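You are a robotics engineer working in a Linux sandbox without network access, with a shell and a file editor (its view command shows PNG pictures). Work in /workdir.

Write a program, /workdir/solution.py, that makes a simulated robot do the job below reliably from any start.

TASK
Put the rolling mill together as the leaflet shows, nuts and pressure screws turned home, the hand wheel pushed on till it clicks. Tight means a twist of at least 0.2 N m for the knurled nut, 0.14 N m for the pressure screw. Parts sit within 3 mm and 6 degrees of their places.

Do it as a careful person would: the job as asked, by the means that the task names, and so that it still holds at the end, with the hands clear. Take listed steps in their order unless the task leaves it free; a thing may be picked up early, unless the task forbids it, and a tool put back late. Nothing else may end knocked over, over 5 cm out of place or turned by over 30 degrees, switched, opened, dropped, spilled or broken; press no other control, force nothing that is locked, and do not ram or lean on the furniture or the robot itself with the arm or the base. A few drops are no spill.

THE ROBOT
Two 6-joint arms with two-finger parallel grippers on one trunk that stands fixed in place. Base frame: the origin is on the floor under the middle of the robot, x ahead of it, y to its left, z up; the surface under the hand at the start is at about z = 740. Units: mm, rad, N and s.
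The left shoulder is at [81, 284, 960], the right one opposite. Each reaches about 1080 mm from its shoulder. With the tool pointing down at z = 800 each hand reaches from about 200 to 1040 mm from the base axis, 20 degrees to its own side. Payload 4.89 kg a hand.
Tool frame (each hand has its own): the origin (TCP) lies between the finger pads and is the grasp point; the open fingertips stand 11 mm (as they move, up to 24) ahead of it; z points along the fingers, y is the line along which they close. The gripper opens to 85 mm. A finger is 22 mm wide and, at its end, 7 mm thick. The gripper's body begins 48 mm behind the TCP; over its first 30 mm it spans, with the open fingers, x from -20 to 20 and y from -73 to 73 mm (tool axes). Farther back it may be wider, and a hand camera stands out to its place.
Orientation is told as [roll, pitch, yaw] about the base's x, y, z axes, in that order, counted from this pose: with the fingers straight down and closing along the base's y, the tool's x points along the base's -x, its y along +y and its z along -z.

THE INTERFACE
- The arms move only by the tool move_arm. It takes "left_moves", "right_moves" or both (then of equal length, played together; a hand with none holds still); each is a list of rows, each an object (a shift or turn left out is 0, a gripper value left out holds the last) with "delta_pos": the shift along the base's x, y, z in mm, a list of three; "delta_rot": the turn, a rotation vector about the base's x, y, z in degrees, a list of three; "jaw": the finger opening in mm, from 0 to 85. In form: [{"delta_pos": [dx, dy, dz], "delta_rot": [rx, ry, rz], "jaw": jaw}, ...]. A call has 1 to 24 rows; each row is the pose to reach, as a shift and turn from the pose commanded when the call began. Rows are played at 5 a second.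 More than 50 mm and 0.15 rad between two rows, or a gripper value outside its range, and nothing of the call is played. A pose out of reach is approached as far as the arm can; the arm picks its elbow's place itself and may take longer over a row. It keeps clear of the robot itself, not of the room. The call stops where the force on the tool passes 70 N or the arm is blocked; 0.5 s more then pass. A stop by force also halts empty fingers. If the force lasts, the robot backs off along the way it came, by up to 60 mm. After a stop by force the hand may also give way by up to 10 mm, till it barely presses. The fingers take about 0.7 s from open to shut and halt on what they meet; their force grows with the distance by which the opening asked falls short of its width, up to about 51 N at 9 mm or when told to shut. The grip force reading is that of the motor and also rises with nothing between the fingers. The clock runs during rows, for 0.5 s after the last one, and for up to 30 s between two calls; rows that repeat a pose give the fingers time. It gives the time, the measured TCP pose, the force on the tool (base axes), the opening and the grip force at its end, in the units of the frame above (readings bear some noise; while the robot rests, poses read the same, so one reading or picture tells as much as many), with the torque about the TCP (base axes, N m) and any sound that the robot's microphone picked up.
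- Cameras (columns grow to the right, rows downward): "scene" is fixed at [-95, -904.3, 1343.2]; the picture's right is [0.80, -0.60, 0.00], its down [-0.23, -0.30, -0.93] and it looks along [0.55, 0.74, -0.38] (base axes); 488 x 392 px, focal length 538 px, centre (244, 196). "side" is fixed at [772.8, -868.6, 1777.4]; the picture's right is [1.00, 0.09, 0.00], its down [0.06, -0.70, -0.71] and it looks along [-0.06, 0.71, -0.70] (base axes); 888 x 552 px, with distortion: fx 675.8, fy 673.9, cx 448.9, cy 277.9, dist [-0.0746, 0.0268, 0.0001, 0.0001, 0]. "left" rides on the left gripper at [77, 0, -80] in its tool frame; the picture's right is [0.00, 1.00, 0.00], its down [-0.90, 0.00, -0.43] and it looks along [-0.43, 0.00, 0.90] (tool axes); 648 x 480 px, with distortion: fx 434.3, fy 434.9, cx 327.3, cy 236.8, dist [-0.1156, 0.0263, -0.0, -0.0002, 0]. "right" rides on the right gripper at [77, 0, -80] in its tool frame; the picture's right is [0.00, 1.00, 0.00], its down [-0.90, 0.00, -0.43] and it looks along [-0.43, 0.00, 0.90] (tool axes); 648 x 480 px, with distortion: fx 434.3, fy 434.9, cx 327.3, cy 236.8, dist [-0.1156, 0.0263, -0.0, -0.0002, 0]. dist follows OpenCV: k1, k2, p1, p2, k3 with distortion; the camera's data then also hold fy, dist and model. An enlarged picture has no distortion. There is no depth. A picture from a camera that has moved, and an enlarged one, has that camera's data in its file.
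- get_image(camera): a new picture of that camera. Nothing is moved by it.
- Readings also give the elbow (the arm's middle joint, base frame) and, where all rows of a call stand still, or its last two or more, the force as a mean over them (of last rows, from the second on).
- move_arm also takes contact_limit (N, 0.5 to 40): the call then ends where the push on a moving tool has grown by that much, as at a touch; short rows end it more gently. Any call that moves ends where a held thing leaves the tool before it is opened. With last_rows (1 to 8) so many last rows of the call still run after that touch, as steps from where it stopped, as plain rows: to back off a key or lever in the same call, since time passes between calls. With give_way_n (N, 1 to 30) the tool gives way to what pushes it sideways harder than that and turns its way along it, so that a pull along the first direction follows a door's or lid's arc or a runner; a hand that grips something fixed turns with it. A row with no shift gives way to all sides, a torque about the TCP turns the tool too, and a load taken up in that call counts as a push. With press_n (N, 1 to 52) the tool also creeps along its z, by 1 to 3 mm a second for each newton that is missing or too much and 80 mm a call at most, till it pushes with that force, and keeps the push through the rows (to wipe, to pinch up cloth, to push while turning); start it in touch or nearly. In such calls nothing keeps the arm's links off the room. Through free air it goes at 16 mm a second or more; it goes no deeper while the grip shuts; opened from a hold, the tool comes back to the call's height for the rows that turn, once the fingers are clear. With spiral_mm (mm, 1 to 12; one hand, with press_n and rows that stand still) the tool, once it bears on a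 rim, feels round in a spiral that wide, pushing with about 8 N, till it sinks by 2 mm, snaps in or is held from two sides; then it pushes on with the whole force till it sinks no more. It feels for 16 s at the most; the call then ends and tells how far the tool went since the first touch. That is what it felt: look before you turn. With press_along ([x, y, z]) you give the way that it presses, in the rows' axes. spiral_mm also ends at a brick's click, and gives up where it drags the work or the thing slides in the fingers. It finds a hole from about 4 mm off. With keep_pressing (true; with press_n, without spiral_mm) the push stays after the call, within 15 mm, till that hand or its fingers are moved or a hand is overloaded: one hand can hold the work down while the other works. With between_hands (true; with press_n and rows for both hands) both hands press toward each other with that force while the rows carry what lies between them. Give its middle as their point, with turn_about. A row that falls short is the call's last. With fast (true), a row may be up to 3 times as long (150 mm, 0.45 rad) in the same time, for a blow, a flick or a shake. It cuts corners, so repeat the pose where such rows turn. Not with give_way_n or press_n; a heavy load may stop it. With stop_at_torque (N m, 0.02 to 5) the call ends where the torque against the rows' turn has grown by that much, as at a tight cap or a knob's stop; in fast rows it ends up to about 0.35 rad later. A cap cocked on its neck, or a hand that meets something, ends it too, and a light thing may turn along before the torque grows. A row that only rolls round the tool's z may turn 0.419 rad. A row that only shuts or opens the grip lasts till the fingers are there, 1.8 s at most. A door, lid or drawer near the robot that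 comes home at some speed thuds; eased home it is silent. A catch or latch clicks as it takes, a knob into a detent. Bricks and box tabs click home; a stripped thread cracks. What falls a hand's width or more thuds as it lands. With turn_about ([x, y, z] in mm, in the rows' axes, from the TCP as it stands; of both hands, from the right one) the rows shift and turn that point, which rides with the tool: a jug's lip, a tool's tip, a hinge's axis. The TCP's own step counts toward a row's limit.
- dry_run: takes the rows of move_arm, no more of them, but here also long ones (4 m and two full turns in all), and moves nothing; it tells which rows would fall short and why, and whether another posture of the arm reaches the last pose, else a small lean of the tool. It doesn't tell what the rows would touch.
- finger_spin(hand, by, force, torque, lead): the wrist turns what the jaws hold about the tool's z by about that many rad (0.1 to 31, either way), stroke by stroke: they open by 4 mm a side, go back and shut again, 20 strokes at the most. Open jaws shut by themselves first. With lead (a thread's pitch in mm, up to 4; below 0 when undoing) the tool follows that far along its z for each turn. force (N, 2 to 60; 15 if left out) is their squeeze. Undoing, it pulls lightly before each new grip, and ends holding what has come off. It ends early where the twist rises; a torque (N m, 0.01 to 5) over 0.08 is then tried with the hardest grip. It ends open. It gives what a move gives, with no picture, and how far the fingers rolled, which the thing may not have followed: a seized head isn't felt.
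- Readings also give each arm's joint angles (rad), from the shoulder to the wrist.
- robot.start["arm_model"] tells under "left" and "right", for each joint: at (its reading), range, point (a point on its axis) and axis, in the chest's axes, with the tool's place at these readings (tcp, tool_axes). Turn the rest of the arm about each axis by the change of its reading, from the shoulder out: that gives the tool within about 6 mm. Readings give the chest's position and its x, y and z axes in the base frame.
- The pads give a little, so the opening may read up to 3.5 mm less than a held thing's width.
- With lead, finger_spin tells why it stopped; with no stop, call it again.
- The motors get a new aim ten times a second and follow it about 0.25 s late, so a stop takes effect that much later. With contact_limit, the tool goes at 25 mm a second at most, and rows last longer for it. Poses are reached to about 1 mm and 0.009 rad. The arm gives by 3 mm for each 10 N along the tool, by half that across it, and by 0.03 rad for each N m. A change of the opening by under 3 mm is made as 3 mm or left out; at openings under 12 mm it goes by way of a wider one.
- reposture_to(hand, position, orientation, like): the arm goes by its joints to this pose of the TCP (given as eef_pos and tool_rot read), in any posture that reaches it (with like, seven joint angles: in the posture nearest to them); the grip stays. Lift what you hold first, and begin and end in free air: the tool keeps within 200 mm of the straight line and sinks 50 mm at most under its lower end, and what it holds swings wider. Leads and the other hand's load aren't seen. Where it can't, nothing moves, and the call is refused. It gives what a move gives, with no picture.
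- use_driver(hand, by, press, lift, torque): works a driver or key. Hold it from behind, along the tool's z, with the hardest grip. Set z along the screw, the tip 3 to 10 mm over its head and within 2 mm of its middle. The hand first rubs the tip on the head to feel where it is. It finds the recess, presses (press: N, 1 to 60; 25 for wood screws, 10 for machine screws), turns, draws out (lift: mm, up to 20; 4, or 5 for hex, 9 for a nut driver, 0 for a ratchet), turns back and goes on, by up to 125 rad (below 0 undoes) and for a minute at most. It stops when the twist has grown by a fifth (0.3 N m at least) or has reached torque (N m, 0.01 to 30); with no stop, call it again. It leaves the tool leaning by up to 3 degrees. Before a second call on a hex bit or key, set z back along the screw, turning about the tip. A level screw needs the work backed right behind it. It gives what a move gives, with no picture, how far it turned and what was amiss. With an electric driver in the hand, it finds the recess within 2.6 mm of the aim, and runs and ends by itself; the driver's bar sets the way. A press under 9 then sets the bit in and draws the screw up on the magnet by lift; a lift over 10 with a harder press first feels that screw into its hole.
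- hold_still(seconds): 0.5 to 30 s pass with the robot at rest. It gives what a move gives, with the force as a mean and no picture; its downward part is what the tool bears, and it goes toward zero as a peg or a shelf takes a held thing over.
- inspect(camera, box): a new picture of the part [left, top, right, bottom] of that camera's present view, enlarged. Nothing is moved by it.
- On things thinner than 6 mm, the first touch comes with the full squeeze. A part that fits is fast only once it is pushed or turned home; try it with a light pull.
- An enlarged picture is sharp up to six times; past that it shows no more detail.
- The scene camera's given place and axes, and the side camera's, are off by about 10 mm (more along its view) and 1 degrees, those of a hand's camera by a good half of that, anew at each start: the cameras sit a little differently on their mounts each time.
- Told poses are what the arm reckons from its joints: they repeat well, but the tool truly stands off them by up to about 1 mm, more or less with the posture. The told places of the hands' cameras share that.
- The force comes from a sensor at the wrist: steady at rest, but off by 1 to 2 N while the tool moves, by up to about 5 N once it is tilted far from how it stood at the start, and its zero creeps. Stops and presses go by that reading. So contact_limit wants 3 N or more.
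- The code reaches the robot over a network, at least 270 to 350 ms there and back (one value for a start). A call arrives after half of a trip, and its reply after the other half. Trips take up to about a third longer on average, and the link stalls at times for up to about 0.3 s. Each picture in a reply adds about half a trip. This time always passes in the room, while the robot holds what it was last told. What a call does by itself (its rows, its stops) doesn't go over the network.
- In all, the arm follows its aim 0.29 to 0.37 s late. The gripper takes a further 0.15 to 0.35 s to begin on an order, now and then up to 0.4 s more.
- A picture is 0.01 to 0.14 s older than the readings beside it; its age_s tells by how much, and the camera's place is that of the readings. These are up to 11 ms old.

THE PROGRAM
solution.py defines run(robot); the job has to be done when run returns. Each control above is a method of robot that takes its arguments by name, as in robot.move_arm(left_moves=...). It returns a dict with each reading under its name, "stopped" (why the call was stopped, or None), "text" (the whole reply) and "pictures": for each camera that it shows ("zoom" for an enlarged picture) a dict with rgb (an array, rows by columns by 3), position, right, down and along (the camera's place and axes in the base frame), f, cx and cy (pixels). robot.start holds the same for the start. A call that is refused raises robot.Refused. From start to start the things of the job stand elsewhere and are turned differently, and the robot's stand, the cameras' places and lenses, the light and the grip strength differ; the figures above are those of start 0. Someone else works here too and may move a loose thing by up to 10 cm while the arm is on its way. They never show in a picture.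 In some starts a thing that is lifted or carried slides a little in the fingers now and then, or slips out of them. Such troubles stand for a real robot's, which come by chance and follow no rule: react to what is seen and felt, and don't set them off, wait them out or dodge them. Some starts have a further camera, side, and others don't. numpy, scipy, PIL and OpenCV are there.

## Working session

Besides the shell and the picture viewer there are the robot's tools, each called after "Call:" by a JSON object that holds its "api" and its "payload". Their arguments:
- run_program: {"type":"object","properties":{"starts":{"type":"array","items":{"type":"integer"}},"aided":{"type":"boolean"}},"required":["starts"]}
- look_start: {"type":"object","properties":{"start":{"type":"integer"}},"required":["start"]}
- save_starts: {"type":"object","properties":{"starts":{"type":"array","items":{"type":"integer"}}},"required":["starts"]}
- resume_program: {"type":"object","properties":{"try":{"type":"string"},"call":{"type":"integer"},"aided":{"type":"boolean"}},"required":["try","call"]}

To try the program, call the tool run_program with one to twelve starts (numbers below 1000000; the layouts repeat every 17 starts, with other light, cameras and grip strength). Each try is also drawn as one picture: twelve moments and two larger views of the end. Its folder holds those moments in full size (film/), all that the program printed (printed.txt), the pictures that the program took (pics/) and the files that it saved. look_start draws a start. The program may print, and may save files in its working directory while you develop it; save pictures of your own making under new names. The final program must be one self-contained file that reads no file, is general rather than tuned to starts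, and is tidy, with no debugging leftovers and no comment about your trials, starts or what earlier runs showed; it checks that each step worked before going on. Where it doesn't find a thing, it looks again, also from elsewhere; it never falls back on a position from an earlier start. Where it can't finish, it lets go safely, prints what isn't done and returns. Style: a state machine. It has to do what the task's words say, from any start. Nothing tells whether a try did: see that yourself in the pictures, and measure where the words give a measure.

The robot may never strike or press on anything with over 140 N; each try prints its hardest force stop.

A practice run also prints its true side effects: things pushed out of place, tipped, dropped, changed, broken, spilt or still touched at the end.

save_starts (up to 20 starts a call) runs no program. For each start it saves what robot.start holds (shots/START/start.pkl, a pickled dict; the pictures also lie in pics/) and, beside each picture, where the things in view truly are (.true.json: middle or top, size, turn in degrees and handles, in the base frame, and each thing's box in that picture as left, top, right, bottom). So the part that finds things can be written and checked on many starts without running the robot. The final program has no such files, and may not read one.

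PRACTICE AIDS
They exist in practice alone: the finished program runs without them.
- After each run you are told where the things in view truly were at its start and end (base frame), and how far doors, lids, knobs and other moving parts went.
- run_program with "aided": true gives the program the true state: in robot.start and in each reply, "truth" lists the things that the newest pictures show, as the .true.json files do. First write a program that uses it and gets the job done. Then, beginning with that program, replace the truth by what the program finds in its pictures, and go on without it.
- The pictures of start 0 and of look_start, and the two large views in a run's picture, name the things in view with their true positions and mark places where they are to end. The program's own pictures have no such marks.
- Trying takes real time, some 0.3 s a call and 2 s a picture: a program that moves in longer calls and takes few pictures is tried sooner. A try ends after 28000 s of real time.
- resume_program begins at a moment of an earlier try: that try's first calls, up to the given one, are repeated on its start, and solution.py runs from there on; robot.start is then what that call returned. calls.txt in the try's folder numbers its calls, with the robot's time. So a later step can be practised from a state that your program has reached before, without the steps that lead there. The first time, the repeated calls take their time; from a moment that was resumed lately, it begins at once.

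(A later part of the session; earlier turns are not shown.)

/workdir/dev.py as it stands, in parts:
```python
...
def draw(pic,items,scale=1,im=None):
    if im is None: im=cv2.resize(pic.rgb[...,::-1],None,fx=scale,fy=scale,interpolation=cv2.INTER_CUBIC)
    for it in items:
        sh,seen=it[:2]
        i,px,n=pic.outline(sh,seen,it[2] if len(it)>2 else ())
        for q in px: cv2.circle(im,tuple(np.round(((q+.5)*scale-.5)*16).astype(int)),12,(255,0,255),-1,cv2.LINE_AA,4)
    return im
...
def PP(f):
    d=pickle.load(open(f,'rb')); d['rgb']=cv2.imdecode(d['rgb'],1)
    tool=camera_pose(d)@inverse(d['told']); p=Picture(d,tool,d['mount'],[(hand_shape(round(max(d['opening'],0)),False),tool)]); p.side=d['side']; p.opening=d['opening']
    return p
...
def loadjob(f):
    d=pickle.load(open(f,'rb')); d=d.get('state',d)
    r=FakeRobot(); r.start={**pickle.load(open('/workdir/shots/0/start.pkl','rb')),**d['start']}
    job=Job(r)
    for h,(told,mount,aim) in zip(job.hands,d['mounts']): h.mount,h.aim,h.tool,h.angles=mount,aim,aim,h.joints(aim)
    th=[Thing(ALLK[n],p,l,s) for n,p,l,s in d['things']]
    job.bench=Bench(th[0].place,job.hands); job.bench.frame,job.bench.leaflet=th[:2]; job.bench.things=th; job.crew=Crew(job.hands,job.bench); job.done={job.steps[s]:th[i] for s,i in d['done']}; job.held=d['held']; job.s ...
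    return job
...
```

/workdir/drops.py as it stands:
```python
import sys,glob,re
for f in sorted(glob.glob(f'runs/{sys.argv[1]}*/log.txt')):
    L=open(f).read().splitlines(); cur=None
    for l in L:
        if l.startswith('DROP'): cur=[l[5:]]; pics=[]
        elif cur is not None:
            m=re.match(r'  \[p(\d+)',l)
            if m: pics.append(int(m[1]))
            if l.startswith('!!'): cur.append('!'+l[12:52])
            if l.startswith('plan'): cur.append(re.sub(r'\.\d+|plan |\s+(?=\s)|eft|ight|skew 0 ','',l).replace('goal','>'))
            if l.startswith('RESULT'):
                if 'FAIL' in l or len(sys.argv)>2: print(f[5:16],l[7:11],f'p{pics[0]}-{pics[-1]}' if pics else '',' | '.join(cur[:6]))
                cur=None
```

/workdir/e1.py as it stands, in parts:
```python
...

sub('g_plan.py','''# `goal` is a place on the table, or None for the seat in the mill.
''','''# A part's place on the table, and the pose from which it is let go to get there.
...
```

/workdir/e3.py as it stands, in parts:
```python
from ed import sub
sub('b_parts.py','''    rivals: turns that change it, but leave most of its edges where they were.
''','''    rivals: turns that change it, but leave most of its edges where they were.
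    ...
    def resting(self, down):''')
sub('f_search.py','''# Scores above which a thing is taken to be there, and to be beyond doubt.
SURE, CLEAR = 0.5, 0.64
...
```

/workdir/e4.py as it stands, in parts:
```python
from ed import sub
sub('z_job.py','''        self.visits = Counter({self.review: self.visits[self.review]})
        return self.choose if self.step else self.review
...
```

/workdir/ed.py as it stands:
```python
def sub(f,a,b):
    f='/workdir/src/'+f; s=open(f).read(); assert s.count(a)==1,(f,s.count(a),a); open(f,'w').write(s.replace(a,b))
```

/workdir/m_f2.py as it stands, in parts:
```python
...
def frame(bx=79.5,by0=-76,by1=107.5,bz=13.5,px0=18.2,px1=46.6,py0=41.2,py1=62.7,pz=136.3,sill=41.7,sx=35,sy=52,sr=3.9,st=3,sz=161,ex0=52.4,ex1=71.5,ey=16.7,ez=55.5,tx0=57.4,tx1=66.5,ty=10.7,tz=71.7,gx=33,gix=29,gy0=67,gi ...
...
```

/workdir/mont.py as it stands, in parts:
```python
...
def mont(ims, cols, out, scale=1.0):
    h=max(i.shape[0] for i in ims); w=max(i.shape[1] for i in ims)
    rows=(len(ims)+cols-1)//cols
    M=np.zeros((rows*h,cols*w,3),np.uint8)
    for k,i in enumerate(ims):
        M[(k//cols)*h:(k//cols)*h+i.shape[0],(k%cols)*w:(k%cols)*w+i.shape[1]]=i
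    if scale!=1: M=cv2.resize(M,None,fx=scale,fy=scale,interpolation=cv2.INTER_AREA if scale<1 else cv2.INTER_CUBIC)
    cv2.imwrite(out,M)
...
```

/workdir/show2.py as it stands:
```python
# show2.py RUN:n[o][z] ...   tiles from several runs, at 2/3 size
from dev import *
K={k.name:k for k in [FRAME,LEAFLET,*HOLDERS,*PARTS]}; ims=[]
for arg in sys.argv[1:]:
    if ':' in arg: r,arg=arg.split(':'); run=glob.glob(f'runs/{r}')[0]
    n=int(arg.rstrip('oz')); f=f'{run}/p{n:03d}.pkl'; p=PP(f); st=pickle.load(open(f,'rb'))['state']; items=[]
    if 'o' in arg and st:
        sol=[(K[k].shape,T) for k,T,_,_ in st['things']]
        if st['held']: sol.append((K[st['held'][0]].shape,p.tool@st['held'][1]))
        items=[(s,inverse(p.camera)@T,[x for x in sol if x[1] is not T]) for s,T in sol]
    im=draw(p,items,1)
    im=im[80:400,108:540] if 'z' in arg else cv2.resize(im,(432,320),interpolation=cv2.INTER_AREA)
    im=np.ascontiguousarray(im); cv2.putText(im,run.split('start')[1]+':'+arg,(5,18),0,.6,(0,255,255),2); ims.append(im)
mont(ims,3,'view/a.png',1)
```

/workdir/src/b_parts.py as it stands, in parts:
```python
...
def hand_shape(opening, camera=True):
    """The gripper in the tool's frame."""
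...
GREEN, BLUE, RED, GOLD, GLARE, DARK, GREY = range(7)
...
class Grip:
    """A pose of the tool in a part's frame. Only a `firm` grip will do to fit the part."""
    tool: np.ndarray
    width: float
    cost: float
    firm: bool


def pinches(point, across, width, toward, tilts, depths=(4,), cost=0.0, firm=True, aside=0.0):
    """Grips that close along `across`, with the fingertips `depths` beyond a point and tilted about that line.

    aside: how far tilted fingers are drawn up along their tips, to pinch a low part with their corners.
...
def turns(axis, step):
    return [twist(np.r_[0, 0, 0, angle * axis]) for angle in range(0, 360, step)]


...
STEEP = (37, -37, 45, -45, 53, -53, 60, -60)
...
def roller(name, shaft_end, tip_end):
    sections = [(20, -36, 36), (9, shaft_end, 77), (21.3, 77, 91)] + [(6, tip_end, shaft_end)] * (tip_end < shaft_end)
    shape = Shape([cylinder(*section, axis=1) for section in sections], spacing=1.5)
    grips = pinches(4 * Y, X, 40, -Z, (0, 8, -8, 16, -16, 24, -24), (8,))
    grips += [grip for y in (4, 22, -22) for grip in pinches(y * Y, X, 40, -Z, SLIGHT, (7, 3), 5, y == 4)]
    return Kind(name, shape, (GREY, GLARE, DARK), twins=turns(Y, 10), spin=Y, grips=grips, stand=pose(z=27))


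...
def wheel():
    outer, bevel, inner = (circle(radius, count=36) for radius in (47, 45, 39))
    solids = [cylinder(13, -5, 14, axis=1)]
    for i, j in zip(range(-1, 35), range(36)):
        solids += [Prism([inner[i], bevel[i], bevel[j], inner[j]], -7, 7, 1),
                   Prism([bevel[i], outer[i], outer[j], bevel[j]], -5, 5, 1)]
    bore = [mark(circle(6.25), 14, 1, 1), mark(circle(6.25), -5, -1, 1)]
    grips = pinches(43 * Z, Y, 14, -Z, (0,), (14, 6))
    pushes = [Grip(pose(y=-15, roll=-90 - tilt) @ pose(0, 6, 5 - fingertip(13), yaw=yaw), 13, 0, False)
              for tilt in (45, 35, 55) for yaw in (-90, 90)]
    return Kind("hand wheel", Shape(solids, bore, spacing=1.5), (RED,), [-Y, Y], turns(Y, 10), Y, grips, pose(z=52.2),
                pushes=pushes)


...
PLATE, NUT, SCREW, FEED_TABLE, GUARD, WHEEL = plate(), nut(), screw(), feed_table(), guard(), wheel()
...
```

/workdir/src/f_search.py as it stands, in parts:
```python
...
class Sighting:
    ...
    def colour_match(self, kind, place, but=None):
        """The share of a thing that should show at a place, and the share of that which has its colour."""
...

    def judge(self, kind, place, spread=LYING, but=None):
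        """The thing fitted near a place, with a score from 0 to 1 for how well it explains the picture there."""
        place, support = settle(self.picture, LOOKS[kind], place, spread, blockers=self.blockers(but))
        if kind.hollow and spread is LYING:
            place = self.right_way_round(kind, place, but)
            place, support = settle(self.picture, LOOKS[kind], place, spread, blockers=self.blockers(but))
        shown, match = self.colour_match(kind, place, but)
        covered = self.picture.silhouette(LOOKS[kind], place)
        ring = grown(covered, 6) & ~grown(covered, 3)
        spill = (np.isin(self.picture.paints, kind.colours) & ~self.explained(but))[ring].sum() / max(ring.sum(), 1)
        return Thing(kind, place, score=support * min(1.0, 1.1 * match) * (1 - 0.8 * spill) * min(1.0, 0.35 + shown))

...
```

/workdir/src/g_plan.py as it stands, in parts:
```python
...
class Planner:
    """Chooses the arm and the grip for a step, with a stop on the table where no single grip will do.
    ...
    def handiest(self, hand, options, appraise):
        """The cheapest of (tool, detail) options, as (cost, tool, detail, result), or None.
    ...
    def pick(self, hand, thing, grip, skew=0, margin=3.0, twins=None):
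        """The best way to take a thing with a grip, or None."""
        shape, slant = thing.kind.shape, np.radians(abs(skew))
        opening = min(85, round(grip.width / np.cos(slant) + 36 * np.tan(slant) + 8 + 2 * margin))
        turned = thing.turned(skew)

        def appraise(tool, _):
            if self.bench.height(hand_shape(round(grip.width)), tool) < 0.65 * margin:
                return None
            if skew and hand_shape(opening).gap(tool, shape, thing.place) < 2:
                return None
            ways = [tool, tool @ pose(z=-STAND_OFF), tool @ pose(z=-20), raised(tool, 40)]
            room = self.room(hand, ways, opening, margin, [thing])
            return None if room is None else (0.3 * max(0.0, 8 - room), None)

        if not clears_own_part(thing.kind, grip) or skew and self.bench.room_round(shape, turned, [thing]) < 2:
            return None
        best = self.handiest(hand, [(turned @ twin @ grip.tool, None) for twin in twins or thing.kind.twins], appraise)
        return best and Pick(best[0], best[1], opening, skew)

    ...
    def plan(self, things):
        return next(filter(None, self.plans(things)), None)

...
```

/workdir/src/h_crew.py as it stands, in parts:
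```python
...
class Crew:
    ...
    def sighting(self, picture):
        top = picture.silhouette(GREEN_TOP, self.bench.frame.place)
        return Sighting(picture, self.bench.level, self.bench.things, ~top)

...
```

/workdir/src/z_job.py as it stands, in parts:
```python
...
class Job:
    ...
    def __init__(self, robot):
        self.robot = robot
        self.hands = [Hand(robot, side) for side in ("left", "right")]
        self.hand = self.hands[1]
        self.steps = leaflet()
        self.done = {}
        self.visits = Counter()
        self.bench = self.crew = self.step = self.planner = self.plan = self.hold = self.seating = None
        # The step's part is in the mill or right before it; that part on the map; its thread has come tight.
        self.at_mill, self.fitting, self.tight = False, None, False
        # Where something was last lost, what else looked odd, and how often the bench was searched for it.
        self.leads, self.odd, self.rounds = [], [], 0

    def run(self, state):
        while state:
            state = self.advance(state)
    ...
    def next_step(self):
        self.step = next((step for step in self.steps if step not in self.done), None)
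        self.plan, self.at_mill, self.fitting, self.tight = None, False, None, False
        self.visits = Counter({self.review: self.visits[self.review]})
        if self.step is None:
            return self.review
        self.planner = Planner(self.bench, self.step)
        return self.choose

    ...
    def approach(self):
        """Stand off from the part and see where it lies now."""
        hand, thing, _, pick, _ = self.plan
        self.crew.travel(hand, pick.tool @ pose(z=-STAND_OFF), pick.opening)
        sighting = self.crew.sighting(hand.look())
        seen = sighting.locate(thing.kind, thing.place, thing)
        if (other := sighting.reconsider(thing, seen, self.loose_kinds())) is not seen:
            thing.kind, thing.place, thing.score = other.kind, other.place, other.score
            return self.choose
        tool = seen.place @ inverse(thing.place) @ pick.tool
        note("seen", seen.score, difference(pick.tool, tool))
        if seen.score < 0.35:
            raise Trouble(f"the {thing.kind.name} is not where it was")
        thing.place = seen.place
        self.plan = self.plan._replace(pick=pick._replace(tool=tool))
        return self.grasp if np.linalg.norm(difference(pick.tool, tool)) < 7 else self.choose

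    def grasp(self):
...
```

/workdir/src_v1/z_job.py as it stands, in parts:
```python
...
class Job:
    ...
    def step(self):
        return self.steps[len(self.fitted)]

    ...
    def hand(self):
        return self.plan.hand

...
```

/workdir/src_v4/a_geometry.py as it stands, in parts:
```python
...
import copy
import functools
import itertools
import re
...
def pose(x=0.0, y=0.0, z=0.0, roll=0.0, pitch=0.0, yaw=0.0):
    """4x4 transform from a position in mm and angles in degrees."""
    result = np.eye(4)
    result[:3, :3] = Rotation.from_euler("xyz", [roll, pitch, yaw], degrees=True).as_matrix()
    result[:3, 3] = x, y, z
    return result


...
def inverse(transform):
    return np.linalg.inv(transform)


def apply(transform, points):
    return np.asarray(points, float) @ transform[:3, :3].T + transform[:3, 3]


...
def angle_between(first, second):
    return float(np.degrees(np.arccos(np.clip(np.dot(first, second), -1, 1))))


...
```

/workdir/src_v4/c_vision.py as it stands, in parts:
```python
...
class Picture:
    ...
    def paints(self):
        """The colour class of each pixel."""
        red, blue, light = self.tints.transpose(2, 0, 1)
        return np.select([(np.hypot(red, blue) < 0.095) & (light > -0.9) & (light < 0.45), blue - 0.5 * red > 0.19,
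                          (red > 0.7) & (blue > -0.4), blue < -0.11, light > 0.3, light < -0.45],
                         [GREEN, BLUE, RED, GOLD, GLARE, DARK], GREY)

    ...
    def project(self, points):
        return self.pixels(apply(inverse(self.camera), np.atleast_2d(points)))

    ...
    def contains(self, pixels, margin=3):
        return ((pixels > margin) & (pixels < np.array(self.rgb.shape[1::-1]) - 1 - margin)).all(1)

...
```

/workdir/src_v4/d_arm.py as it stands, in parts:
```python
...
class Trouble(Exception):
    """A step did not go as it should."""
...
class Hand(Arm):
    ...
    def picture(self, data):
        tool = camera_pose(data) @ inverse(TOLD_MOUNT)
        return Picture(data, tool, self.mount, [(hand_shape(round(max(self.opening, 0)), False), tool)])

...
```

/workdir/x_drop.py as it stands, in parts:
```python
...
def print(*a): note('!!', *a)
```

Call:
{"api": "run_program", "payload": {"starts": [3,9,14]}}

```text
start 3: the program ran to its end; ended at 1881 s after 822 calls; force stops 0; side effects: mill guard was dropped, not set down; mill mid0 was dropped, not set down; mill mid1 was dropped, not set down; mill foot0 was dropped, not set down; mill bridge1 was dropped, not set down; mill head1 was dropped, not set down; picture: runs/030_start3/film.png
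truly, at the start (base frame, mm): saddle bearing middle [374.0, 213.0, 750.0], turned -104.0 degrees; saddle bearing middle [383.0, 408.0, 750.0], turned -70.0 degrees; double bearing middle [364.0, 1.0, 760.0], turned 47.0 degrees; double bearing middle [486.0, 283.0, 760.0], turned 87.0 degrees; arch bearing middle [554.0, 287.0, 756.0], turned -103.0 degrees; arch bearing middle [519.0, 399.0, 756.0], turned -99.0 degrees; long roller middle [557.0, -190.0, 768.0], turned 0.0 degrees; short roller middle [643.0, -174.0, 768.0], turned -180.0 degrees; bridge plate middle [627.0, 573.0, 746.0], turned -83.0 degrees; bridge plate middle [473.0, 528.0, 746.0], turned -37.0 degrees; feed table middle [432.0, -116.0, 756.0], turned -163.0 degrees; feed table middle [493.0, -375.0, 756.0], turned 0.0 degrees; gear guard middle [383.0, 337.0, 799.0], turned -176.0 degrees; knurled nut middle [418.0, 132.0, 747.0], turned -78.0 degrees; knurled nut middle [372.0, 109.0, 747.0], turned -110.0 degrees; knurled nut middle [567.0, -57.0, 747.0], turned 176.0 degrees
truly, at the end (base frame, mm): 
ok sadd {'s': 2, 'p': 1}; ok sadd {'s': 1, 'p': 1}; ok long {'s': 1}; ok doub {'s': 1, 'p': 1}; ok doub {'s': 1}; ok shor {'s': 1, 'r': 1}; ok arch {'s': 1, 'p': 1}; ok arch {'s': 1}; ok brid {'s': 1}; ok brid {'s': 3}; ok knur {'s': 1}; ok knur {'s': 1, 'p': 1}; ok knur {'s': 1}; ok knur {'s': 1}; ok pres {'s': 1}; ok pres {'s': 1, 'p': 1}; ok feed {'s': 3, 'p': 1}; ok feed {'s': 1}; FAIL gear {'s': 4, 'p': 4}; FAIL hand {'s': 4, 'r': 1, 'p': 1};

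start 9: the program ran to its end; ended at 2292 s after 942 calls; force stops 0; side effects: mill bridge0 on the floor; mill bridge0 was dropped, not set down; mill screw1 was dropped, not set down; mill mid0 was dropped, not set down; mill foot0 was dropped, not set down; mill head0 was dropped, not set down; picture: runs/030_start9/film.png
truly, at the start (base frame, mm): saddle bearing middle [655.0, 223.0, 750.0], turned -124.0 degrees; saddle bearing middle [677.0, 363.0, 750.0], turned -93.0 degrees; double bearing middle [998.0, 101.0, 760.0], turned 22.0 degrees; double bearing middle [639.0, 579.0, 760.0], turned -20.0 degrees; arch bearing middle [869.0, 246.0, 756.0], turned -90.0 degrees; arch bearing middle [757.0, 385.0, 756.0], turned -91.0 degrees; long roller middle [857.0, -189.0, 768.0], turned 0.0 degrees; short roller middle [943.0, -174.0, 768.0], turned -180.0 degrees; bridge plate middle [953.0, 493.0, 746.0], turned 84.0 degrees; bridge plate middle [804.0, 553.0, 746.0], turned 121.0 degrees; feed table middle [733.0, 147.0, 756.0], turned 85.0 degrees; feed table middle [733.0, -113.0, 756.0], turned -116.0 degrees; gear guard middle [669.0, 476.0, 799.0], turned -39.0 degrees; knurled nut middle [823.0, 349.0, 747.0], turned 39.0 degrees; knurled nut middle [875.0, 316.0, 747.0], turned 109.0 degrees; knurled nut middle [719.0, 257.0, 747.0], turned -18.0 degrees
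truly, at the end (base frame, mm): saddle bearing middle [668.0, 68.0, 750.0], turned -60.0 degrees; saddle bearing middle [677.0, 363.0, 750.0], turned -93.0 degrees; double bearing middle [671.0, 280.0, 755.0], turned 165.0 degrees; double bearing middle [639.0, 579.0, 760.0], turned -20.0 degrees; arch bearing middle [864.0, 254.0, 756.0], turned -82.0 degrees; arch bearing middle [668.0, 190.0, 756.0], turned 90.0 degrees; long roller middle [858.0, -192.0, 768.0], turned 0.0 degrees; short roller middle [903.0, -182.0, 768.0], turned 0.0 degrees; bridge plate middle [602.0, -535.0, 6.0], turned 97.0 degrees; bridge plate middle [823.0, 540.0, 746.0], turned 144.0 degrees; feed table middle [750.0, 133.0, 756.0], turned 85.0 degrees; feed table middle [830.0, 482.0, 758.0], turned -66.0 degrees; gear guard middle [669.0, 476.0, 799.0], turned -40.0 degrees; knurled nut middle [838.0, 322.0, 752.0], turned 26.0 degrees; knurled nut middle [875.0, 316.0, 747.0], turned 102.0 degrees; knurled nut middle [645.0, 127.0, 747.0], turned 93.0 degrees
ok sadd {'s': 1}; ok sadd {'s': 1, 'p': 2}; ok long {'s': 1}; ok doub {'p': 3, 's': 1, 'r': 1}; ok doub {'s': 1}; FAIL shor {'s': 4, 'r': 1}; ok arch {'s': 1, 'r': 1, 'p': 1}; ok arch {'s': 1}; FAIL brid {'p': 1, 's': 3, 'r': 2}; ok brid {'s': 2}; ok knur {'s': 1}; ok knur {'s': 1}; ok knur {'s': 1, 'r': 1}; ok knur {'s': 1}; FAIL pres {'s': 4, 'r': 1, 'p': 1}; ok pres {'s': 1}; FAIL feed {'s': 4}; ok feed {'s': 1}; ok gear {'s': 1}; FAIL hand {'s': 4, 'p': 3};

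start 14: the program ran to its end; ended at 2040 s after 845 calls; force stops 0; side effects: mill table1 on the floor; mill guard was dropped, not set down; mill foot1 was dropped, not set down; mill roll low was dropped, not set down; mill mid1 was dropped, not set down; mill head1 was dropped, not set down; picture: runs/030_start14/film.png
truly, at the start (base frame, mm): saddle bearing middle [366.0, 273.0, 750.0], turned -93.0 degrees; saddle bearing middle [432.0, 260.0, 750.0], turned -125.0 degrees; double bearing middle [571.0, 416.0, 760.0], turned -62.0 degrees; double bearing middle [669.0, 444.0, 760.0], turned -109.0 degrees; arch bearing middle [643.0, 247.0, 756.0], turned -105.0 degrees; arch bearing middle [564.0, 349.0, 756.0], turned -102.0 degrees; long roller middle [557.0, -190.0, 768.0], turned 0.0 degrees; short roller middle [643.0, -174.0, 768.0], turned -180.0 degrees; bridge plate middle [414.0, 131.0, 746.0], turned 13.0 degrees; bridge plate middle [418.0, 481.0, 746.0], turned 80.0 degrees; feed table middle [583.0, -40.0, 756.0], turned 179.0 degrees; feed table middle [340.0, 153.0, 756.0], turned 29.0 degrees; gear guard middle [521.0, 515.0, 799.0], turned 26.0 degrees; knurled nut middle [426.0, 29.0, 747.0], turned 13.0 degrees; knurled nut middle [665.0, 123.0, 747.0], turned -57.0 degrees; knurled nut middle [337.0, 56.0, 747.0], turned -22.0 degrees
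truly, at the end (base frame, mm): saddle bearing middle [537.0, 280.0, 750.0], turned 163.0 degrees; saddle bearing middle [473.0, -56.0, 750.0], turned 142.0 degrees; double bearing middle [570.0, 419.0, 760.0], turned -63.0 degrees; double bearing middle [676.0, 444.0, 760.0], turned -108.0 degrees; arch bearing middle [653.0, 263.0, 755.0], turned 94.0 degrees; arch bearing middle [571.0, 321.0, 756.0], turned -95.0 degrees; long roller middle [502.0, -87.0, 772.0], turned 40.0 degrees; short roller middle [556.0, -193.0, 769.0], turned 176.0 degrees; bridge plate middle [414.0, 131.0, 746.0], turned 13.0 degrees; bridge plate middle [417.0, 481.0, 746.0], turned 78.0 degrees; feed table middle [532.0, -74.0, 758.0], turned 126.0 degrees; feed table middle [554.0, 341.0, 18.0], turned -146.0 degrees; gear guard middle [709.0, -321.0, 799.0], turned 90.0 degrees; knurled nut middle [426.0, 28.0, 747.0], turned 3.0 degrees; knurled nut middle [621.0, -81.0, 752.0], turned -120.0 degrees; knurled nut middle [336.0, 57.0, 747.0], turned -36.0 degrees
ok sadd {'s': 1, 'r': 1, 'p': 1}; ok sadd {'s': 2, 'p': 1}; ok long {'s': 1, 'r': 1}; ok doub {'s': 1}; ok doub {'s': 1}; ok shor {'s': 1, 'r': 1}; ok arch {'s': 1}; FAIL arch {'s': 4}; ok brid {'s': 1}; ok brid {'s': 1}; ok knur {'s': 1, 'p': 2}; ok knur {'s': 1}; ok knur {'s': 1}; ok knur {'s': 1}; FAIL pres {'s': 4}; ok pres {'s': 2, 'p': 1}; FAIL feed {'s': 3, 'r': 2}; FAIL feed {'s': 4}; ok gear {'s': 1, 'p': 2}; FAIL hand {'s': 4, 'p': 1};
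```

```bash
cd /workdir; python3 drops.py 030; grep -h "^rummage" runs/030*/log.txt | cut -c1-170
```

```text
030_start14 FAIL p139-144 arch bea@[ 94. 148.  56.] | !dropped | l arch bearing [652 263 754] tilt 29 w 45 > [453 280 739] | !the arch bearing is not where it was | l arch bearing [652 263 754] tilt 29 w 45 > [453 280 739] | !the arch bearing is not where it was
030_start14 FAIL p189-195 pressure@[ 88. 216. 174.] | !dropped | l pressure screw [589 350 752] tilt 2 skew 15 w 34 > [428 280 744] | !the pressure screw is not where it was | l pressure screw [590 349 752] tilt 2 skew 15 w 34 > [428 280 744] | !the pressure screw is not where it was
030_start14 FAIL p210-247 feed tab@[-62.  17. 225.] | !dropped | !no way is found to take the feed table
030_start14 FAIL p274-279 hand whe@[-122. -383.  155.] | !dropped | l knurled nut [ 484 -170 752] tilt 0 w 24 > [613 -75 752] | !no way is found to take the hand wheel | !no way is found to take the hand wheel | !no way is found to take the hand wheel
030_start3/ FAIL p191-216 gear gua@[-96. 193. 234.] | !dropped | l bridge plate [475 462 744] tilt 0 w 24 > [426 -80 739] | !no way is found to take the gear guard | l gear guard [428 394 752] tilt 0 w 55 > [514 471 751] | !the gear guard is not where it was
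030_start3/ FAIL p219-240 hand whe@[ -66. -302.  192.] | !dropped | l feed table [ 492 -378 755] tilt 0 w 56 > [501 369 739] | !no way is found to take the hand wheel | !no way is found to take the hand wheel | !no way is found to take the hand wheel
030_start9/ FAIL p81-97 short ro@[  97. -273.  125.] | !dropped | !no way is found to take the short roller | !no way is found to take the short roller | !no way is found to take the short roller
030_start9/ FAIL p131-186 bridge p@[-49.  93. 204.] | !dropped
030_start9/ FAIL p238-268 pressure@[ 33. 104. 193.] | !dropped | l pressure screw [976 230 758] tilt 18 skew 28 w 34 > [645 219 745] | l pressure screw [976 230 758] tilt 12 w 34 > [645 219 745] | l pressure screw [975 230 758] tilt 18 skew 28 w 34 > [645 219 745] | l pressure screw [669 219 752] tilt 27 w 34 > None
030_start9/ FAIL p277-282 feed tab@[-48. 360.  58.] | !dropped | l feed table [832 481 758] tilt 12 w 56 > [679 249 740 ] | !the feed table is not where it was | l feed table [831 482 758] tilt 12 w 56 > [679 249 740 ] | !the feed table is not where it was
030_start9/ FAIL p297-310 hand whe@[ -15. -222.  200.] | !dropped | l double bearing [ 661 -175 760] tilt 0 w 30 > [672 189 740 ] | !the double bearing did not come up | l arch bearing [670 -21 762] tilt 59 w 30 > [670 189 772 ] | l arch bearing [669 -17 762] tilt 59 w 30 > [670 189 740 ]
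rummage [519.34 188.68 739.67] (0.7926795160970608, array([491.48, 184.74, 768.65]), array([-0.01,  0.36,  0.93]))
rummage [574.23  10.95 739.67] None
rummage [ 556.65 -188.64  739.67] None
rummage [ 517.59 -111.81  749.67] (0.6791368267095333, array([502.15, -84.77, 772.01]), array([-0.03,  0.2 ,  0.98]))
rummage [ 645.21 -184.78  739.67] None
rummage [ 589.77 -121.14  749.67] (0.6928774845114708, array([ 555.53, -191.91,  768.87]), array([ 0.28, -0.05, -0.96]))
rummage [495.35 113.31 739.67] None
rummage [338.97 152.86 739.67] None
rummage [533.11 -58.43 749.67] (0.609243439236682, array([531.15, -73.73, 757.68]), array([0.88, 0.  , 0.48]))
rummage [495.35 113.31 739.67] None
rummage [338.97 152.86 739.67] None
rummage [525.23 -35.46 749.67] None
rummage [ 641.98 -181.96  739.46] (0.6315663738773772, array([ 604.5 , -176.87,  767.09]), array([ 0.22,  0.  , -0.98]))
rummage [ 484.01 -206.65  739.46] None
rummage [ 425.01 -281.71  739.46] (0.7058675559802506, array([ 490.5 , -305.66,  768.61]), array([-0.39,  0.92,  0.08]))
rummage [677.04 -22.14 740.3 ] (0.7152710239843243, array([687.92, -91.83, 762.86]), array([-0.39,  0.92, -0.  ]))
rummage [ 945.83 -180.46  740.3 ] (0.5857696266757035, array([ 898.36, -183.12,  767.01]), array([0.03, 0.  , 1.  ]))
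rummage [796.13 332.95 740.3 ] (0.7413115759352152, array([734.8 , 283.77, 756.  ]), array([-0.  ,  0.01, -1.  ]))
rummage [803.45 192.35 740.3 ] None
rummage [688.16 250.01 740.3 ] None
rummage [712.89 163.74 750.3 ] None
rummage [650.73 490.5  750.3 ] None
rummage [741.69 615.79 750.3 ] None
rummage [803.45 192.35 740.3 ] None
rummage [688.16 250.01 740.3 ] None
rummage [711.25 157.77 750.3 ] None
rummage [814.12 491.01 750.3 ] None
rummage [ 851.03 -122.97  750.3 ] None
rummage [772.15  64.04 740.3 ] (0.8327189652554525, array([771.81,  64.11, 762.88]), array([-0.04,  0.02,  1.  ]))
rummage [884.95 203.95 740.3 ] None
rummage [956.68 376.49 740.3 ] None
rummage [981.91 244.45 750.3 ] (0.4261145740770988, array([976.14, 230.68, 758.47]), array([-0.3 , -0.95, -0.07]))
```

```bash
cd /workdir; export OMP_NUM_THREADS=1 OPENBLAS_NUM_THREADS=1; for a in "030_start14 139 144" "030_start14 189 195" "030_start9 277 282" "030_start3 191 216" "030_start9 238 268"; do set -- $a; echo "--- $a"; awk -v a=$(printf "p%03d" $2) -v b=$(printf "p%03d" $3) 'index($0,"["a){on=1} on&&/^(seen|held|hold|plan|!!|  \[p)/{printf "%s | ", substr($0,1,100)} index($0,"["b){on=0}' runs/$1/log.txt | sed 's/  */ /g; s/\] | \[p/ /g' | cut -c1-1500; echo; done; python3 show2.py 030_start14:139z 140oz 140z 189z 191oz 191z 030_start9:277z 278oz 278z 030_start3:213oz 214oz 215oz
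```

```text
--- 030_start14 139 144
 [p139 left] | plan left arch bearing [652.12 263.92 754.72] tilt 29.99 skew 0 w 45 goal [453.33 280.63 739.67 140 left] | seen 0.34 [ 0.17 -0.94 -0.05 -0.01 0.01 -0.19] | !! Setback: the arch bearing is not where it was | [p141 left] | plan left arch bearing [652.09 263.48 754.73] tilt 29.98 skew 0 w 45 goal [453.33 280.63 739.67 142 left] | seen 0.35 [ 0.42 -0.36 -0.06 -0.01 0.01 -0.33] | !! Setback: the arch bearing is not where it was | [p143 left] | plan left arch bearing [652.04 263.8 754.72] tilt 29.97 skew 0 w 45 goal [453.33 280.63 739.67 144 left] | 

--- 030_start14 189 195
 [p189 left 190 left] | plan left pressure screw [589.56 350.07 752.03] tilt 2.21 skew 15 w 34 goal [428.7 280.63 744.45 191 left] | seen 0.34 [ 1.75 -1.01 -2.89 0. 0. -1.61] | !! Setback: the pressure screw is not where it was | [p192 left] | plan left pressure screw [590.76 349.61 752.04] tilt 2.22 skew 15 w 34 goal [428.7 280.63 744.45 193 left] | seen 0.34 [-0.58 0.41 -0.02 -0.01 0. -0.49] | !! Setback: the pressure screw is not where it was | [p194 left] | plan left pressure screw [590.41 349.63 752.04] tilt 2.22 skew 15 w 34 goal [429.53 274.31 744.45 195 left] | 

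--- 030_start9 277 282
 [p277 left] | plan left feed table [832.16 481.98 758.53] tilt 12.94 skew 0 w 56 goal [679.04 249.72 740.3  278 left] | seen 0.03 [-0.48 -0.54 -0.52 0.01 -0.08 0.27] | !! Setback: the feed table is not where it was | [p279 left] | plan left feed table [831.87 482.14 758.57] tilt 12.9 skew 0 w 56 goal [679.04 249.72 740.3  280 left] | seen 0.04 [-0.05 -0.44 -0.59 0.02 -0.08 -0.07] | !! Setback: the feed table is not where it was | [p281 left] | plan left feed table [832.13 482.14 758.55] tilt 12.91 skew 0 w 56 goal [679.04 249.72 740.3  282 left] | 

--- 030_start3 191 216
 [p191 left 192 left] | plan left bridge plate [475.9 462.82 744.85] tilt 0.11 skew 0 w 24 goal [426.24 -80.62 739.46 193 left] | seen 0.88 [-1.22 -4.63 0.05 0.06 -0.02 0.06 194 left] | held 0.83 [ 0. 0.04 0.15 0.13 -0.03 0.08] [-0.21 0.02 0.31 -0.12 -0.41 -0.08 195 left] | hold 0.88 [ 0.22 -0.05 -0.5 -0.08 0.67 0. ] | !! Setback: no way is found to take the gear guard | [p196 left] | plan left gear guard [428.94 394.17 752.17] tilt 0.13 skew 0 w 55.6 goal [514.25 471.04 751.86 197 left] | seen 0.28 [ 14.4 -29.61 -0.1 -0.19 -0.32 179.81] | !! Setback: the gear guard is not where it was | [p198 left 199 left 200 left 201 left 202 left 203 left] | plan left saddle bearing [382.19 409.09 749.3 ] tilt 0.12 skew 0 w 30 goal [709.15 189.24 739.46 204 left] | seen 0.7 [ 0.11 -1.2 -0.15 0.02 -0. 0.15 205 left] | held 0.79 [-0.08 0.12 0.16 0.06 -0.12 0.16] [-0.07 0.03 -0.09 -0.05 -0.4 -0.07 206 left] | hold 0.82 [-0.25 -0.05 0.36 -0.07 -0.31 0.11] | plan left gear guard [429.51 395.64 767.18] tilt 30.01 skew 0 w 24.8 goal [514.25 471.04 751.86 207 left] | plan left gear guard [443.09 398.15 752.52] tilt 0.09 skew 0 w 55.6 goal [514.25 471.04 751.86 208 left] | seen 0.94 [ -0.19 0.52 -28.88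 41.33 -175.16 -0.27] | plan left gear guard [442.94 398.64 751.87] tilt 0.1 skew 0 w 55.6 goal [585.47 480.41 751.86 209 left] | seen 0.91 [ 0.32 -0.54 0.15 -0.02 -0.06 -0.02 210 left] | held 0.93 [-0.38 -0.14 0.03 -0.15 -0.04 0.05] [-0.01 0.01 -0.03 -0.05 -0.07 -0.02 211 left] | hold 0.94 [ 0.01 0.

--- 030_start9 238 268
 [p238 left 239 left 240 left 241 left 242 left 243 left 244 right 245 right 246 left 247 left 248 left 249 left 250 left 251 left 252 left 253 left 254 left 255 left 256 left 257 left 258 left] | plan left pressure screw [976.14 230.68 758.47] tilt 18.83 skew 28 w 34 goal [645.51 219.72 745.08 259 left] | seen 0.41 [ -3.64 0.75 -3.07 -3.14 -11.55 1.75] | plan left pressure screw [976.26 230.86 758.41] tilt 12.85 skew 0 w 34 goal [645.51 219.72 745.08 260 left] | seen 0.43 [ 3.48 -1.26 0.37 3.08 11.57 -1.04] | plan left pressure screw [975.93 230.58 758.36] tilt 18.82 skew 28 w 34 goal [645.51 219.72 745.08 261 left] | seen 0.38 [ 0.12 0.18 0.04 -0.01 0. 0.26 262 left] | held 0.21 [ -8.67 -1.53 -0.02 0. -0.01 -21.69] [0. 0. 0. 0. 0. 0. 263 left] | hold 0.16 [-0.91 0.1 0.1 0.02 2. -0.39] | plan left pressure screw [669.96 219.72 752.66] tilt 27.78 skew 0 w 34 goal None | [p264 left] | seen 0.1 [-4.82 2.08 0.02 0. -0.01 -3.05] | !! Setback: the pressure screw is not where it was | [p265 left] | plan left pressure screw [671.2 230.43 752.67] tilt 12.78 skew 0 w 34 goal None | [p266 left] | seen 0.3 [ 1.48 -0.72 -2.84 -0.01 0. 2.6 ] | !! Setback: the pressure screw is not where it was | [p267 left] | plan left pressure screw [671.3 230.74 752.67] tilt 12.78 skew 0 w 34 goal None | [p268 left] | 
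```

View /workdir/view/a.png

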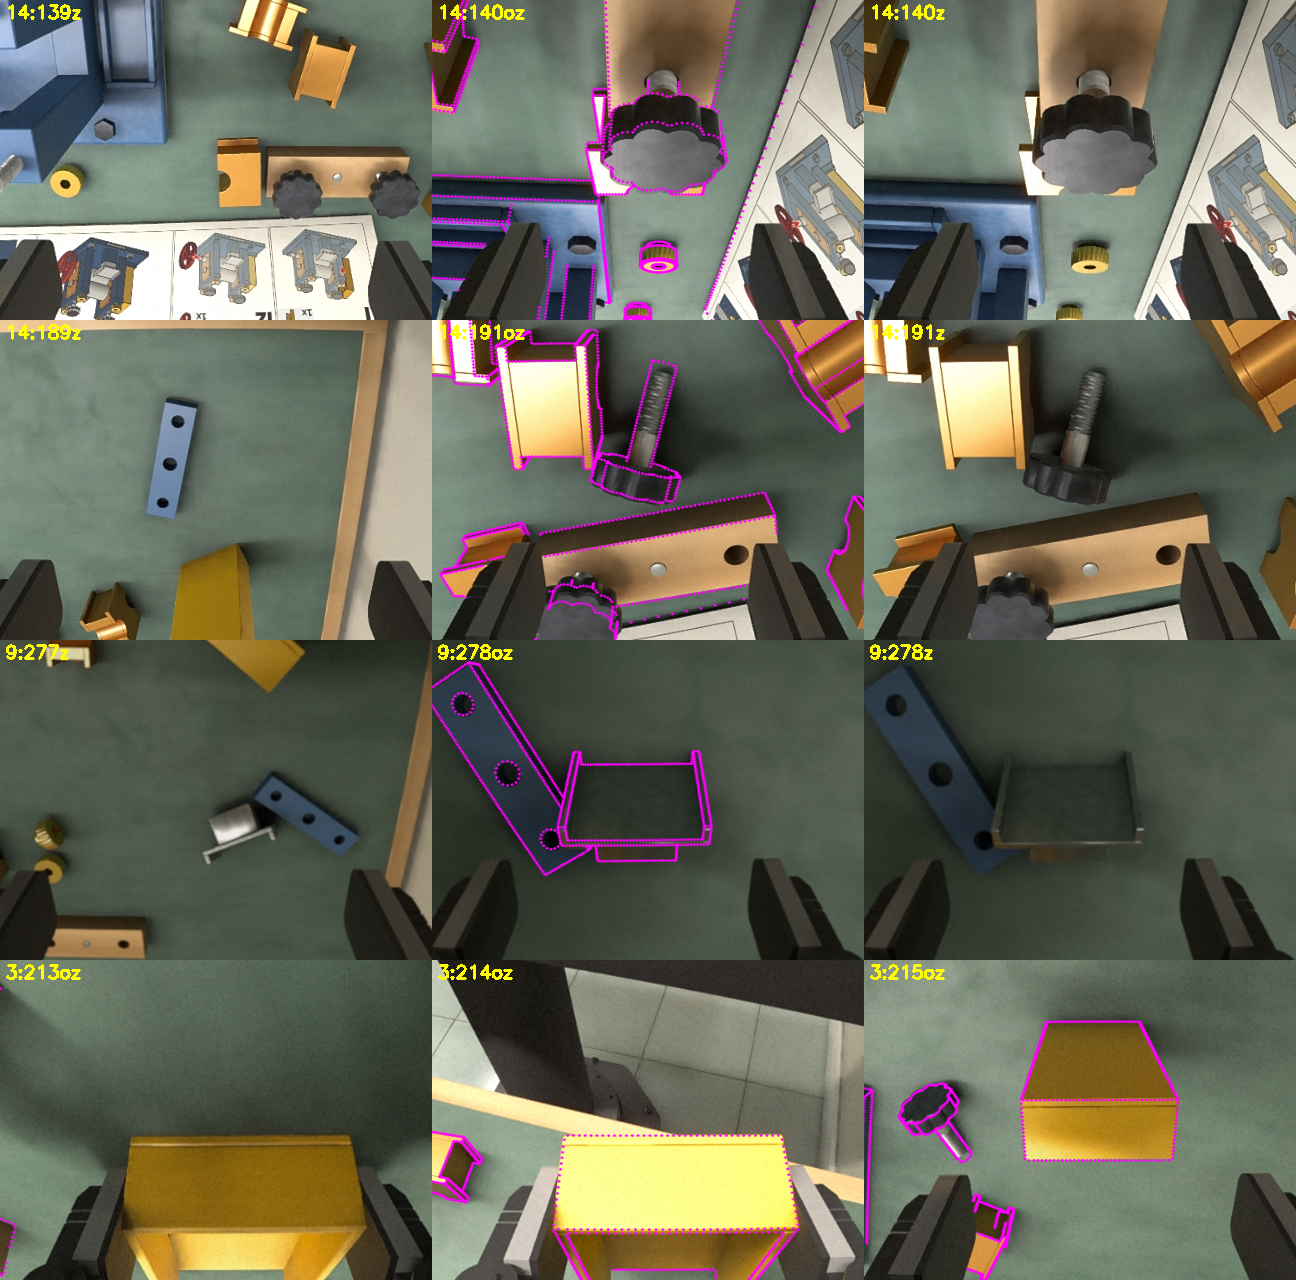

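```bash
cd /workdir; export OMP_NUM_THREADS=1 OPENBLAS_NUM_THREADS=1; python3 show2.py 030_start14:274 275o 278o 030_start3:219 236o 240o 030_start9:297 298o 310o 97o 030_start14:247o 030_start14:226o; grep -h -A3 "== grasp step [25] " runs/026_start2/log.txt runs/026_start6/log.txt | head -3;  grep -h -A9 "== grasp step [25] " runs/026_start2/log.txt | grep -E "move [lr]3 " | cut -c1-120; grep -h -A9 "== grasp step 19 " runs/026_start2/log.txt | grep -E "move " | cut -c1-120
```

```text
== grasp step 2 long roller cpu 22
  #77 t=186 move r7 contact=5.0 -> [ 807.1 -182.4  783.1] F[-1.1  0.7  0.9] w54.5 g0.1 
  #78 t=188 move r1 [0] -> [ 807.3 -182.6  783. ] F[-1.3  0.4  1. ] w39.6 g49.9 
  #80 t=190 move r3  -> [ 807.1 -181.8  821.6] F[-0.7 -0.1 -9.9] w39.6 g49.6 
  #149 t=348 move r3  -> [ 893.2 -180.6  821. ] F[-1.1  0.1 -9.8] w39.6 g49.8 
  #450 t=1963 move r7 contact=5.0 -> [ 678.  -284.9  846. ] F[-1.  -0.2  1.3] w28.1 g0.0 
  #451 t=1965 move r1 [0] -> [ 678.  -284.9  845.9] F[-1.2  0.   1.6] w13.9 g50.1 
  #453 t=1967 move r3  -> [ 677.9 -285.   886. ] F[-1.1  0.7 -1.6] w13.9 g49.5 
  #454 t=1972 move r18  -> [755.4 -24.4 830.3] F[-0.5 -0.2  0.3] w13.9 g50.1 
```

View /workdir/view/a.png

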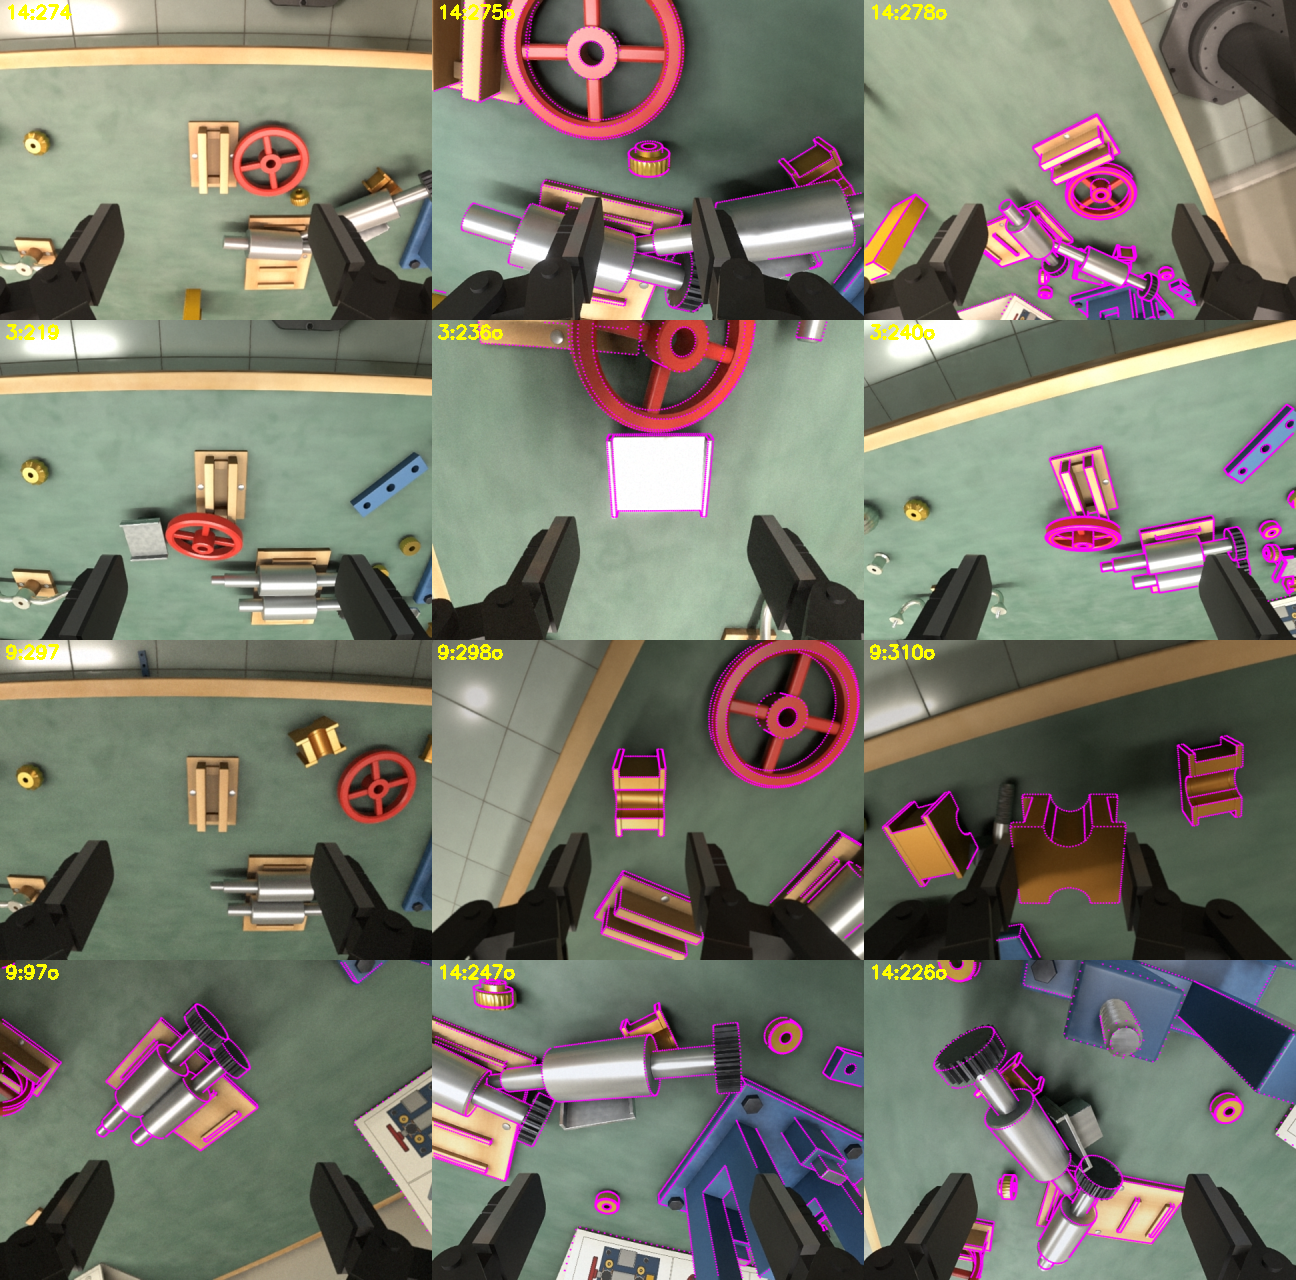

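```bash
cd /workdir; cat > e5.py <<'EOF'
from ed import sub
sub('b_parts.py','''    """A pose of the tool in a part's frame. Only a `firm` grip will do to fit the part."""
    tool: np.ndarray
    width: float
    cost: float
    firm: bool
''','''    """A pose of the tool in a part's frame. Only a `firm` grip will do to fit the part.

    twins: the turns of the part at which the grip can be taken, where that is not at all of them.
    """
    tool: np.ndarray
    width: float
    cost: float
    firm: bool
    twins: list = None
''')
sub('b_parts.py','''    grips = pinches(43 * Z, Y, 14, -Z, (0,), (14, 6))
''','''    grips = pinches(43 * Z, Y, 14, -Z, (0,), (14, 6)) + pinches(43 * Z, Y, 14, -Z, (20, -20), (8,), 3)
    for angle, side in itertools.product((45, 38, 52), (Y, -Y)):
        outward = pose(pitch=angle)[:3, 2]
        between_spokes = pinches(43 * outward, outward, 10, side, STEEP, (3,), 6, aside=7)
        grips += [dataclasses.replace(grip, twins=turns(Y, 90)) for grip in between_spokes]
''')
sub('b_parts.py','''(RED,), [-Y, Y], turns''','''(RED,), [-Y, Y, -Z], turns''')
sub('a_geometry.py','''import functools
''','''import dataclasses
import functools
''')
sub('b_parts.py','''(7, 3), 5, y == 4)]
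''','''(7, 3), 5, y == 4)]
    grips += pinches(48 * Y, X, 18, -Z, (0,), (12, 6), 15, False)
''')
sub('g_plan.py','''        best = self.handiest(hand, [(turned @ twin @ grip.tool, None) for twin in twins or thing.kind.twins], appraise)
''','''        twins = twins or grip.twins or thing.kind.twins
        best = self.handiest(hand, [(turned @ twin @ grip.tool, None) for twin in twins], appraise)
''')
sub('f_search.py','''    def judge(''','''    def along_spokes(self, place):
        """The place of a fallen wheel, turned so that its four spokes lie along its own x and z."""
        angles = np.radians(np.arange(0, 360, 3))
        pixels = self.picture.project(apply(place, 26 * np.c_[np.sin(angles), 0 * angles, np.cos(angles)]))
        inside = self.picture.contains(pixels)
        red = self.picture.paints[tuple(np.round(pixels[inside]).astype(int).T[::-1])] == RED
        return place @ pose(pitch=np.degrees(np.angle(np.exp(4j * angles[inside][red]).sum())) / 4)

    def judge(''')
sub('f_search.py','''        shown, match = self.colour_match(kind, place, but)
        covered''','''        if kind is WHEEL and abs(place[2, 1]) > 0.6:
            place = self.along_spokes(place)
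        shown, match = self.colour_match(kind, place, but)
        covered''')
sub('z_job.py','''        if seen.score < 0.35:
            raise Trouble(f"the {thing.kind.name} is not where it was")
''','''        if seen.score < 0.35:
            if any(np.linalg.norm(thing.centre - spot) < 8 for spot in self.doubted):
                return self.grasp
            self.doubted.append(thing.centre)
            raise Trouble(f"the {thing.kind.name} is not seen where it was")
''')
sub('z_job.py','''        """Stand off from the part and see where it lies now."""''','''        """Stand off from the part and see where it lies now. What a search has confirmed need not show from here."""''')
sub('z_job.py','''        self.leads, self.odd, self.rounds = [], [], 0
''','''        self.leads, self.odd, self.rounds = [], [], 0
        # Where the step's parts did not show from close by.
        self.doubted = []
''')
sub('z_job.py','''        self.plan, self.at_mill, self.fitting, self.tight = None, False, None, False
        self.visits = Counter''','''        self.plan, self.at_mill, self.fitting, self.tight, self.doubted = None, False, None, False, []
        self.visits = Counter''')
EOF
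python3 e5.py; export OMP_NUM_THREADS=1 OPENBLAS_NUM_THREADS=1; timeout 500 python3 t15.py 8 wheel; cat > t18.py <<'EOF'
# t18.py run,pic,kind : plan chain from a saved map
from dev import *
import time
ims=[]
for arg in sys.argv[1:]:
    r,n,name=arg.split(','); f=f'runs/{r}/p{int(n):03d}.pkl'; job=loadjob(f); b=job.bench; step=[s for s in job.steps if name in s.kind.name][0]
    t=[t for t in b.things if t.kind is step.kind and t.loose][-1]; t0=time.time(); out=[]
    p=PP(f); s=job.crew.sighting(p); t.place=s.judge(t.kind,t.place,but=t).place
    for m in range(4):
        pl=Planner(b,step).plan([t])
        if pl is None: out.append('X'); break
        out.append(f'{pl.hand.side} {pl.thing.kind.name} w{pl.grip.width} tilt{angle_between(pl.pick.tool[:3,2],-Z):.0f} skew{pl.pick.skew}')
        if m==0: ims.append(draw(p,[(hand_shape(pl.pick.opening,False),inverse(p.camera)@pl.pick.tool)],1))
        if pl.goal is None: break
        pl.thing.place=pl.goal.rest
    print(arg,out,round(time.time()-t0))
mont(ims,2,'view/a.png',1)
EOF
python3 t18.py 030_start14,278,wheel 030_start3,240,wheel 030_start9,298,wheel 030_start9,97,short
```

```text
hand whee 0 [-0. -1. -0.] 8 r<0,0>. r<0,0>. r<0,0>. r<0,0>. r<0,0>. r<0,0>. r<0,0>. r<0,0>. 23
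hand whee 1 [0. 1. 0.] 8 . . . . . . . . 11
hand whee 2 [-0. -0. -1.] 24 . . . . . . . . 8
030_start14,278,wheel ['right hand wheel w10 tilt45 skew0'] 1
030_start3,240,wheel ['left hand wheel w10 tilt22 skew0', 'right hand wheel w14 tilt0 skew0'] 5
030_start9,298,wheel ['right hand wheel w10 tilt45 skew0'] 1
030_start9,97,short ['X'] 19
```

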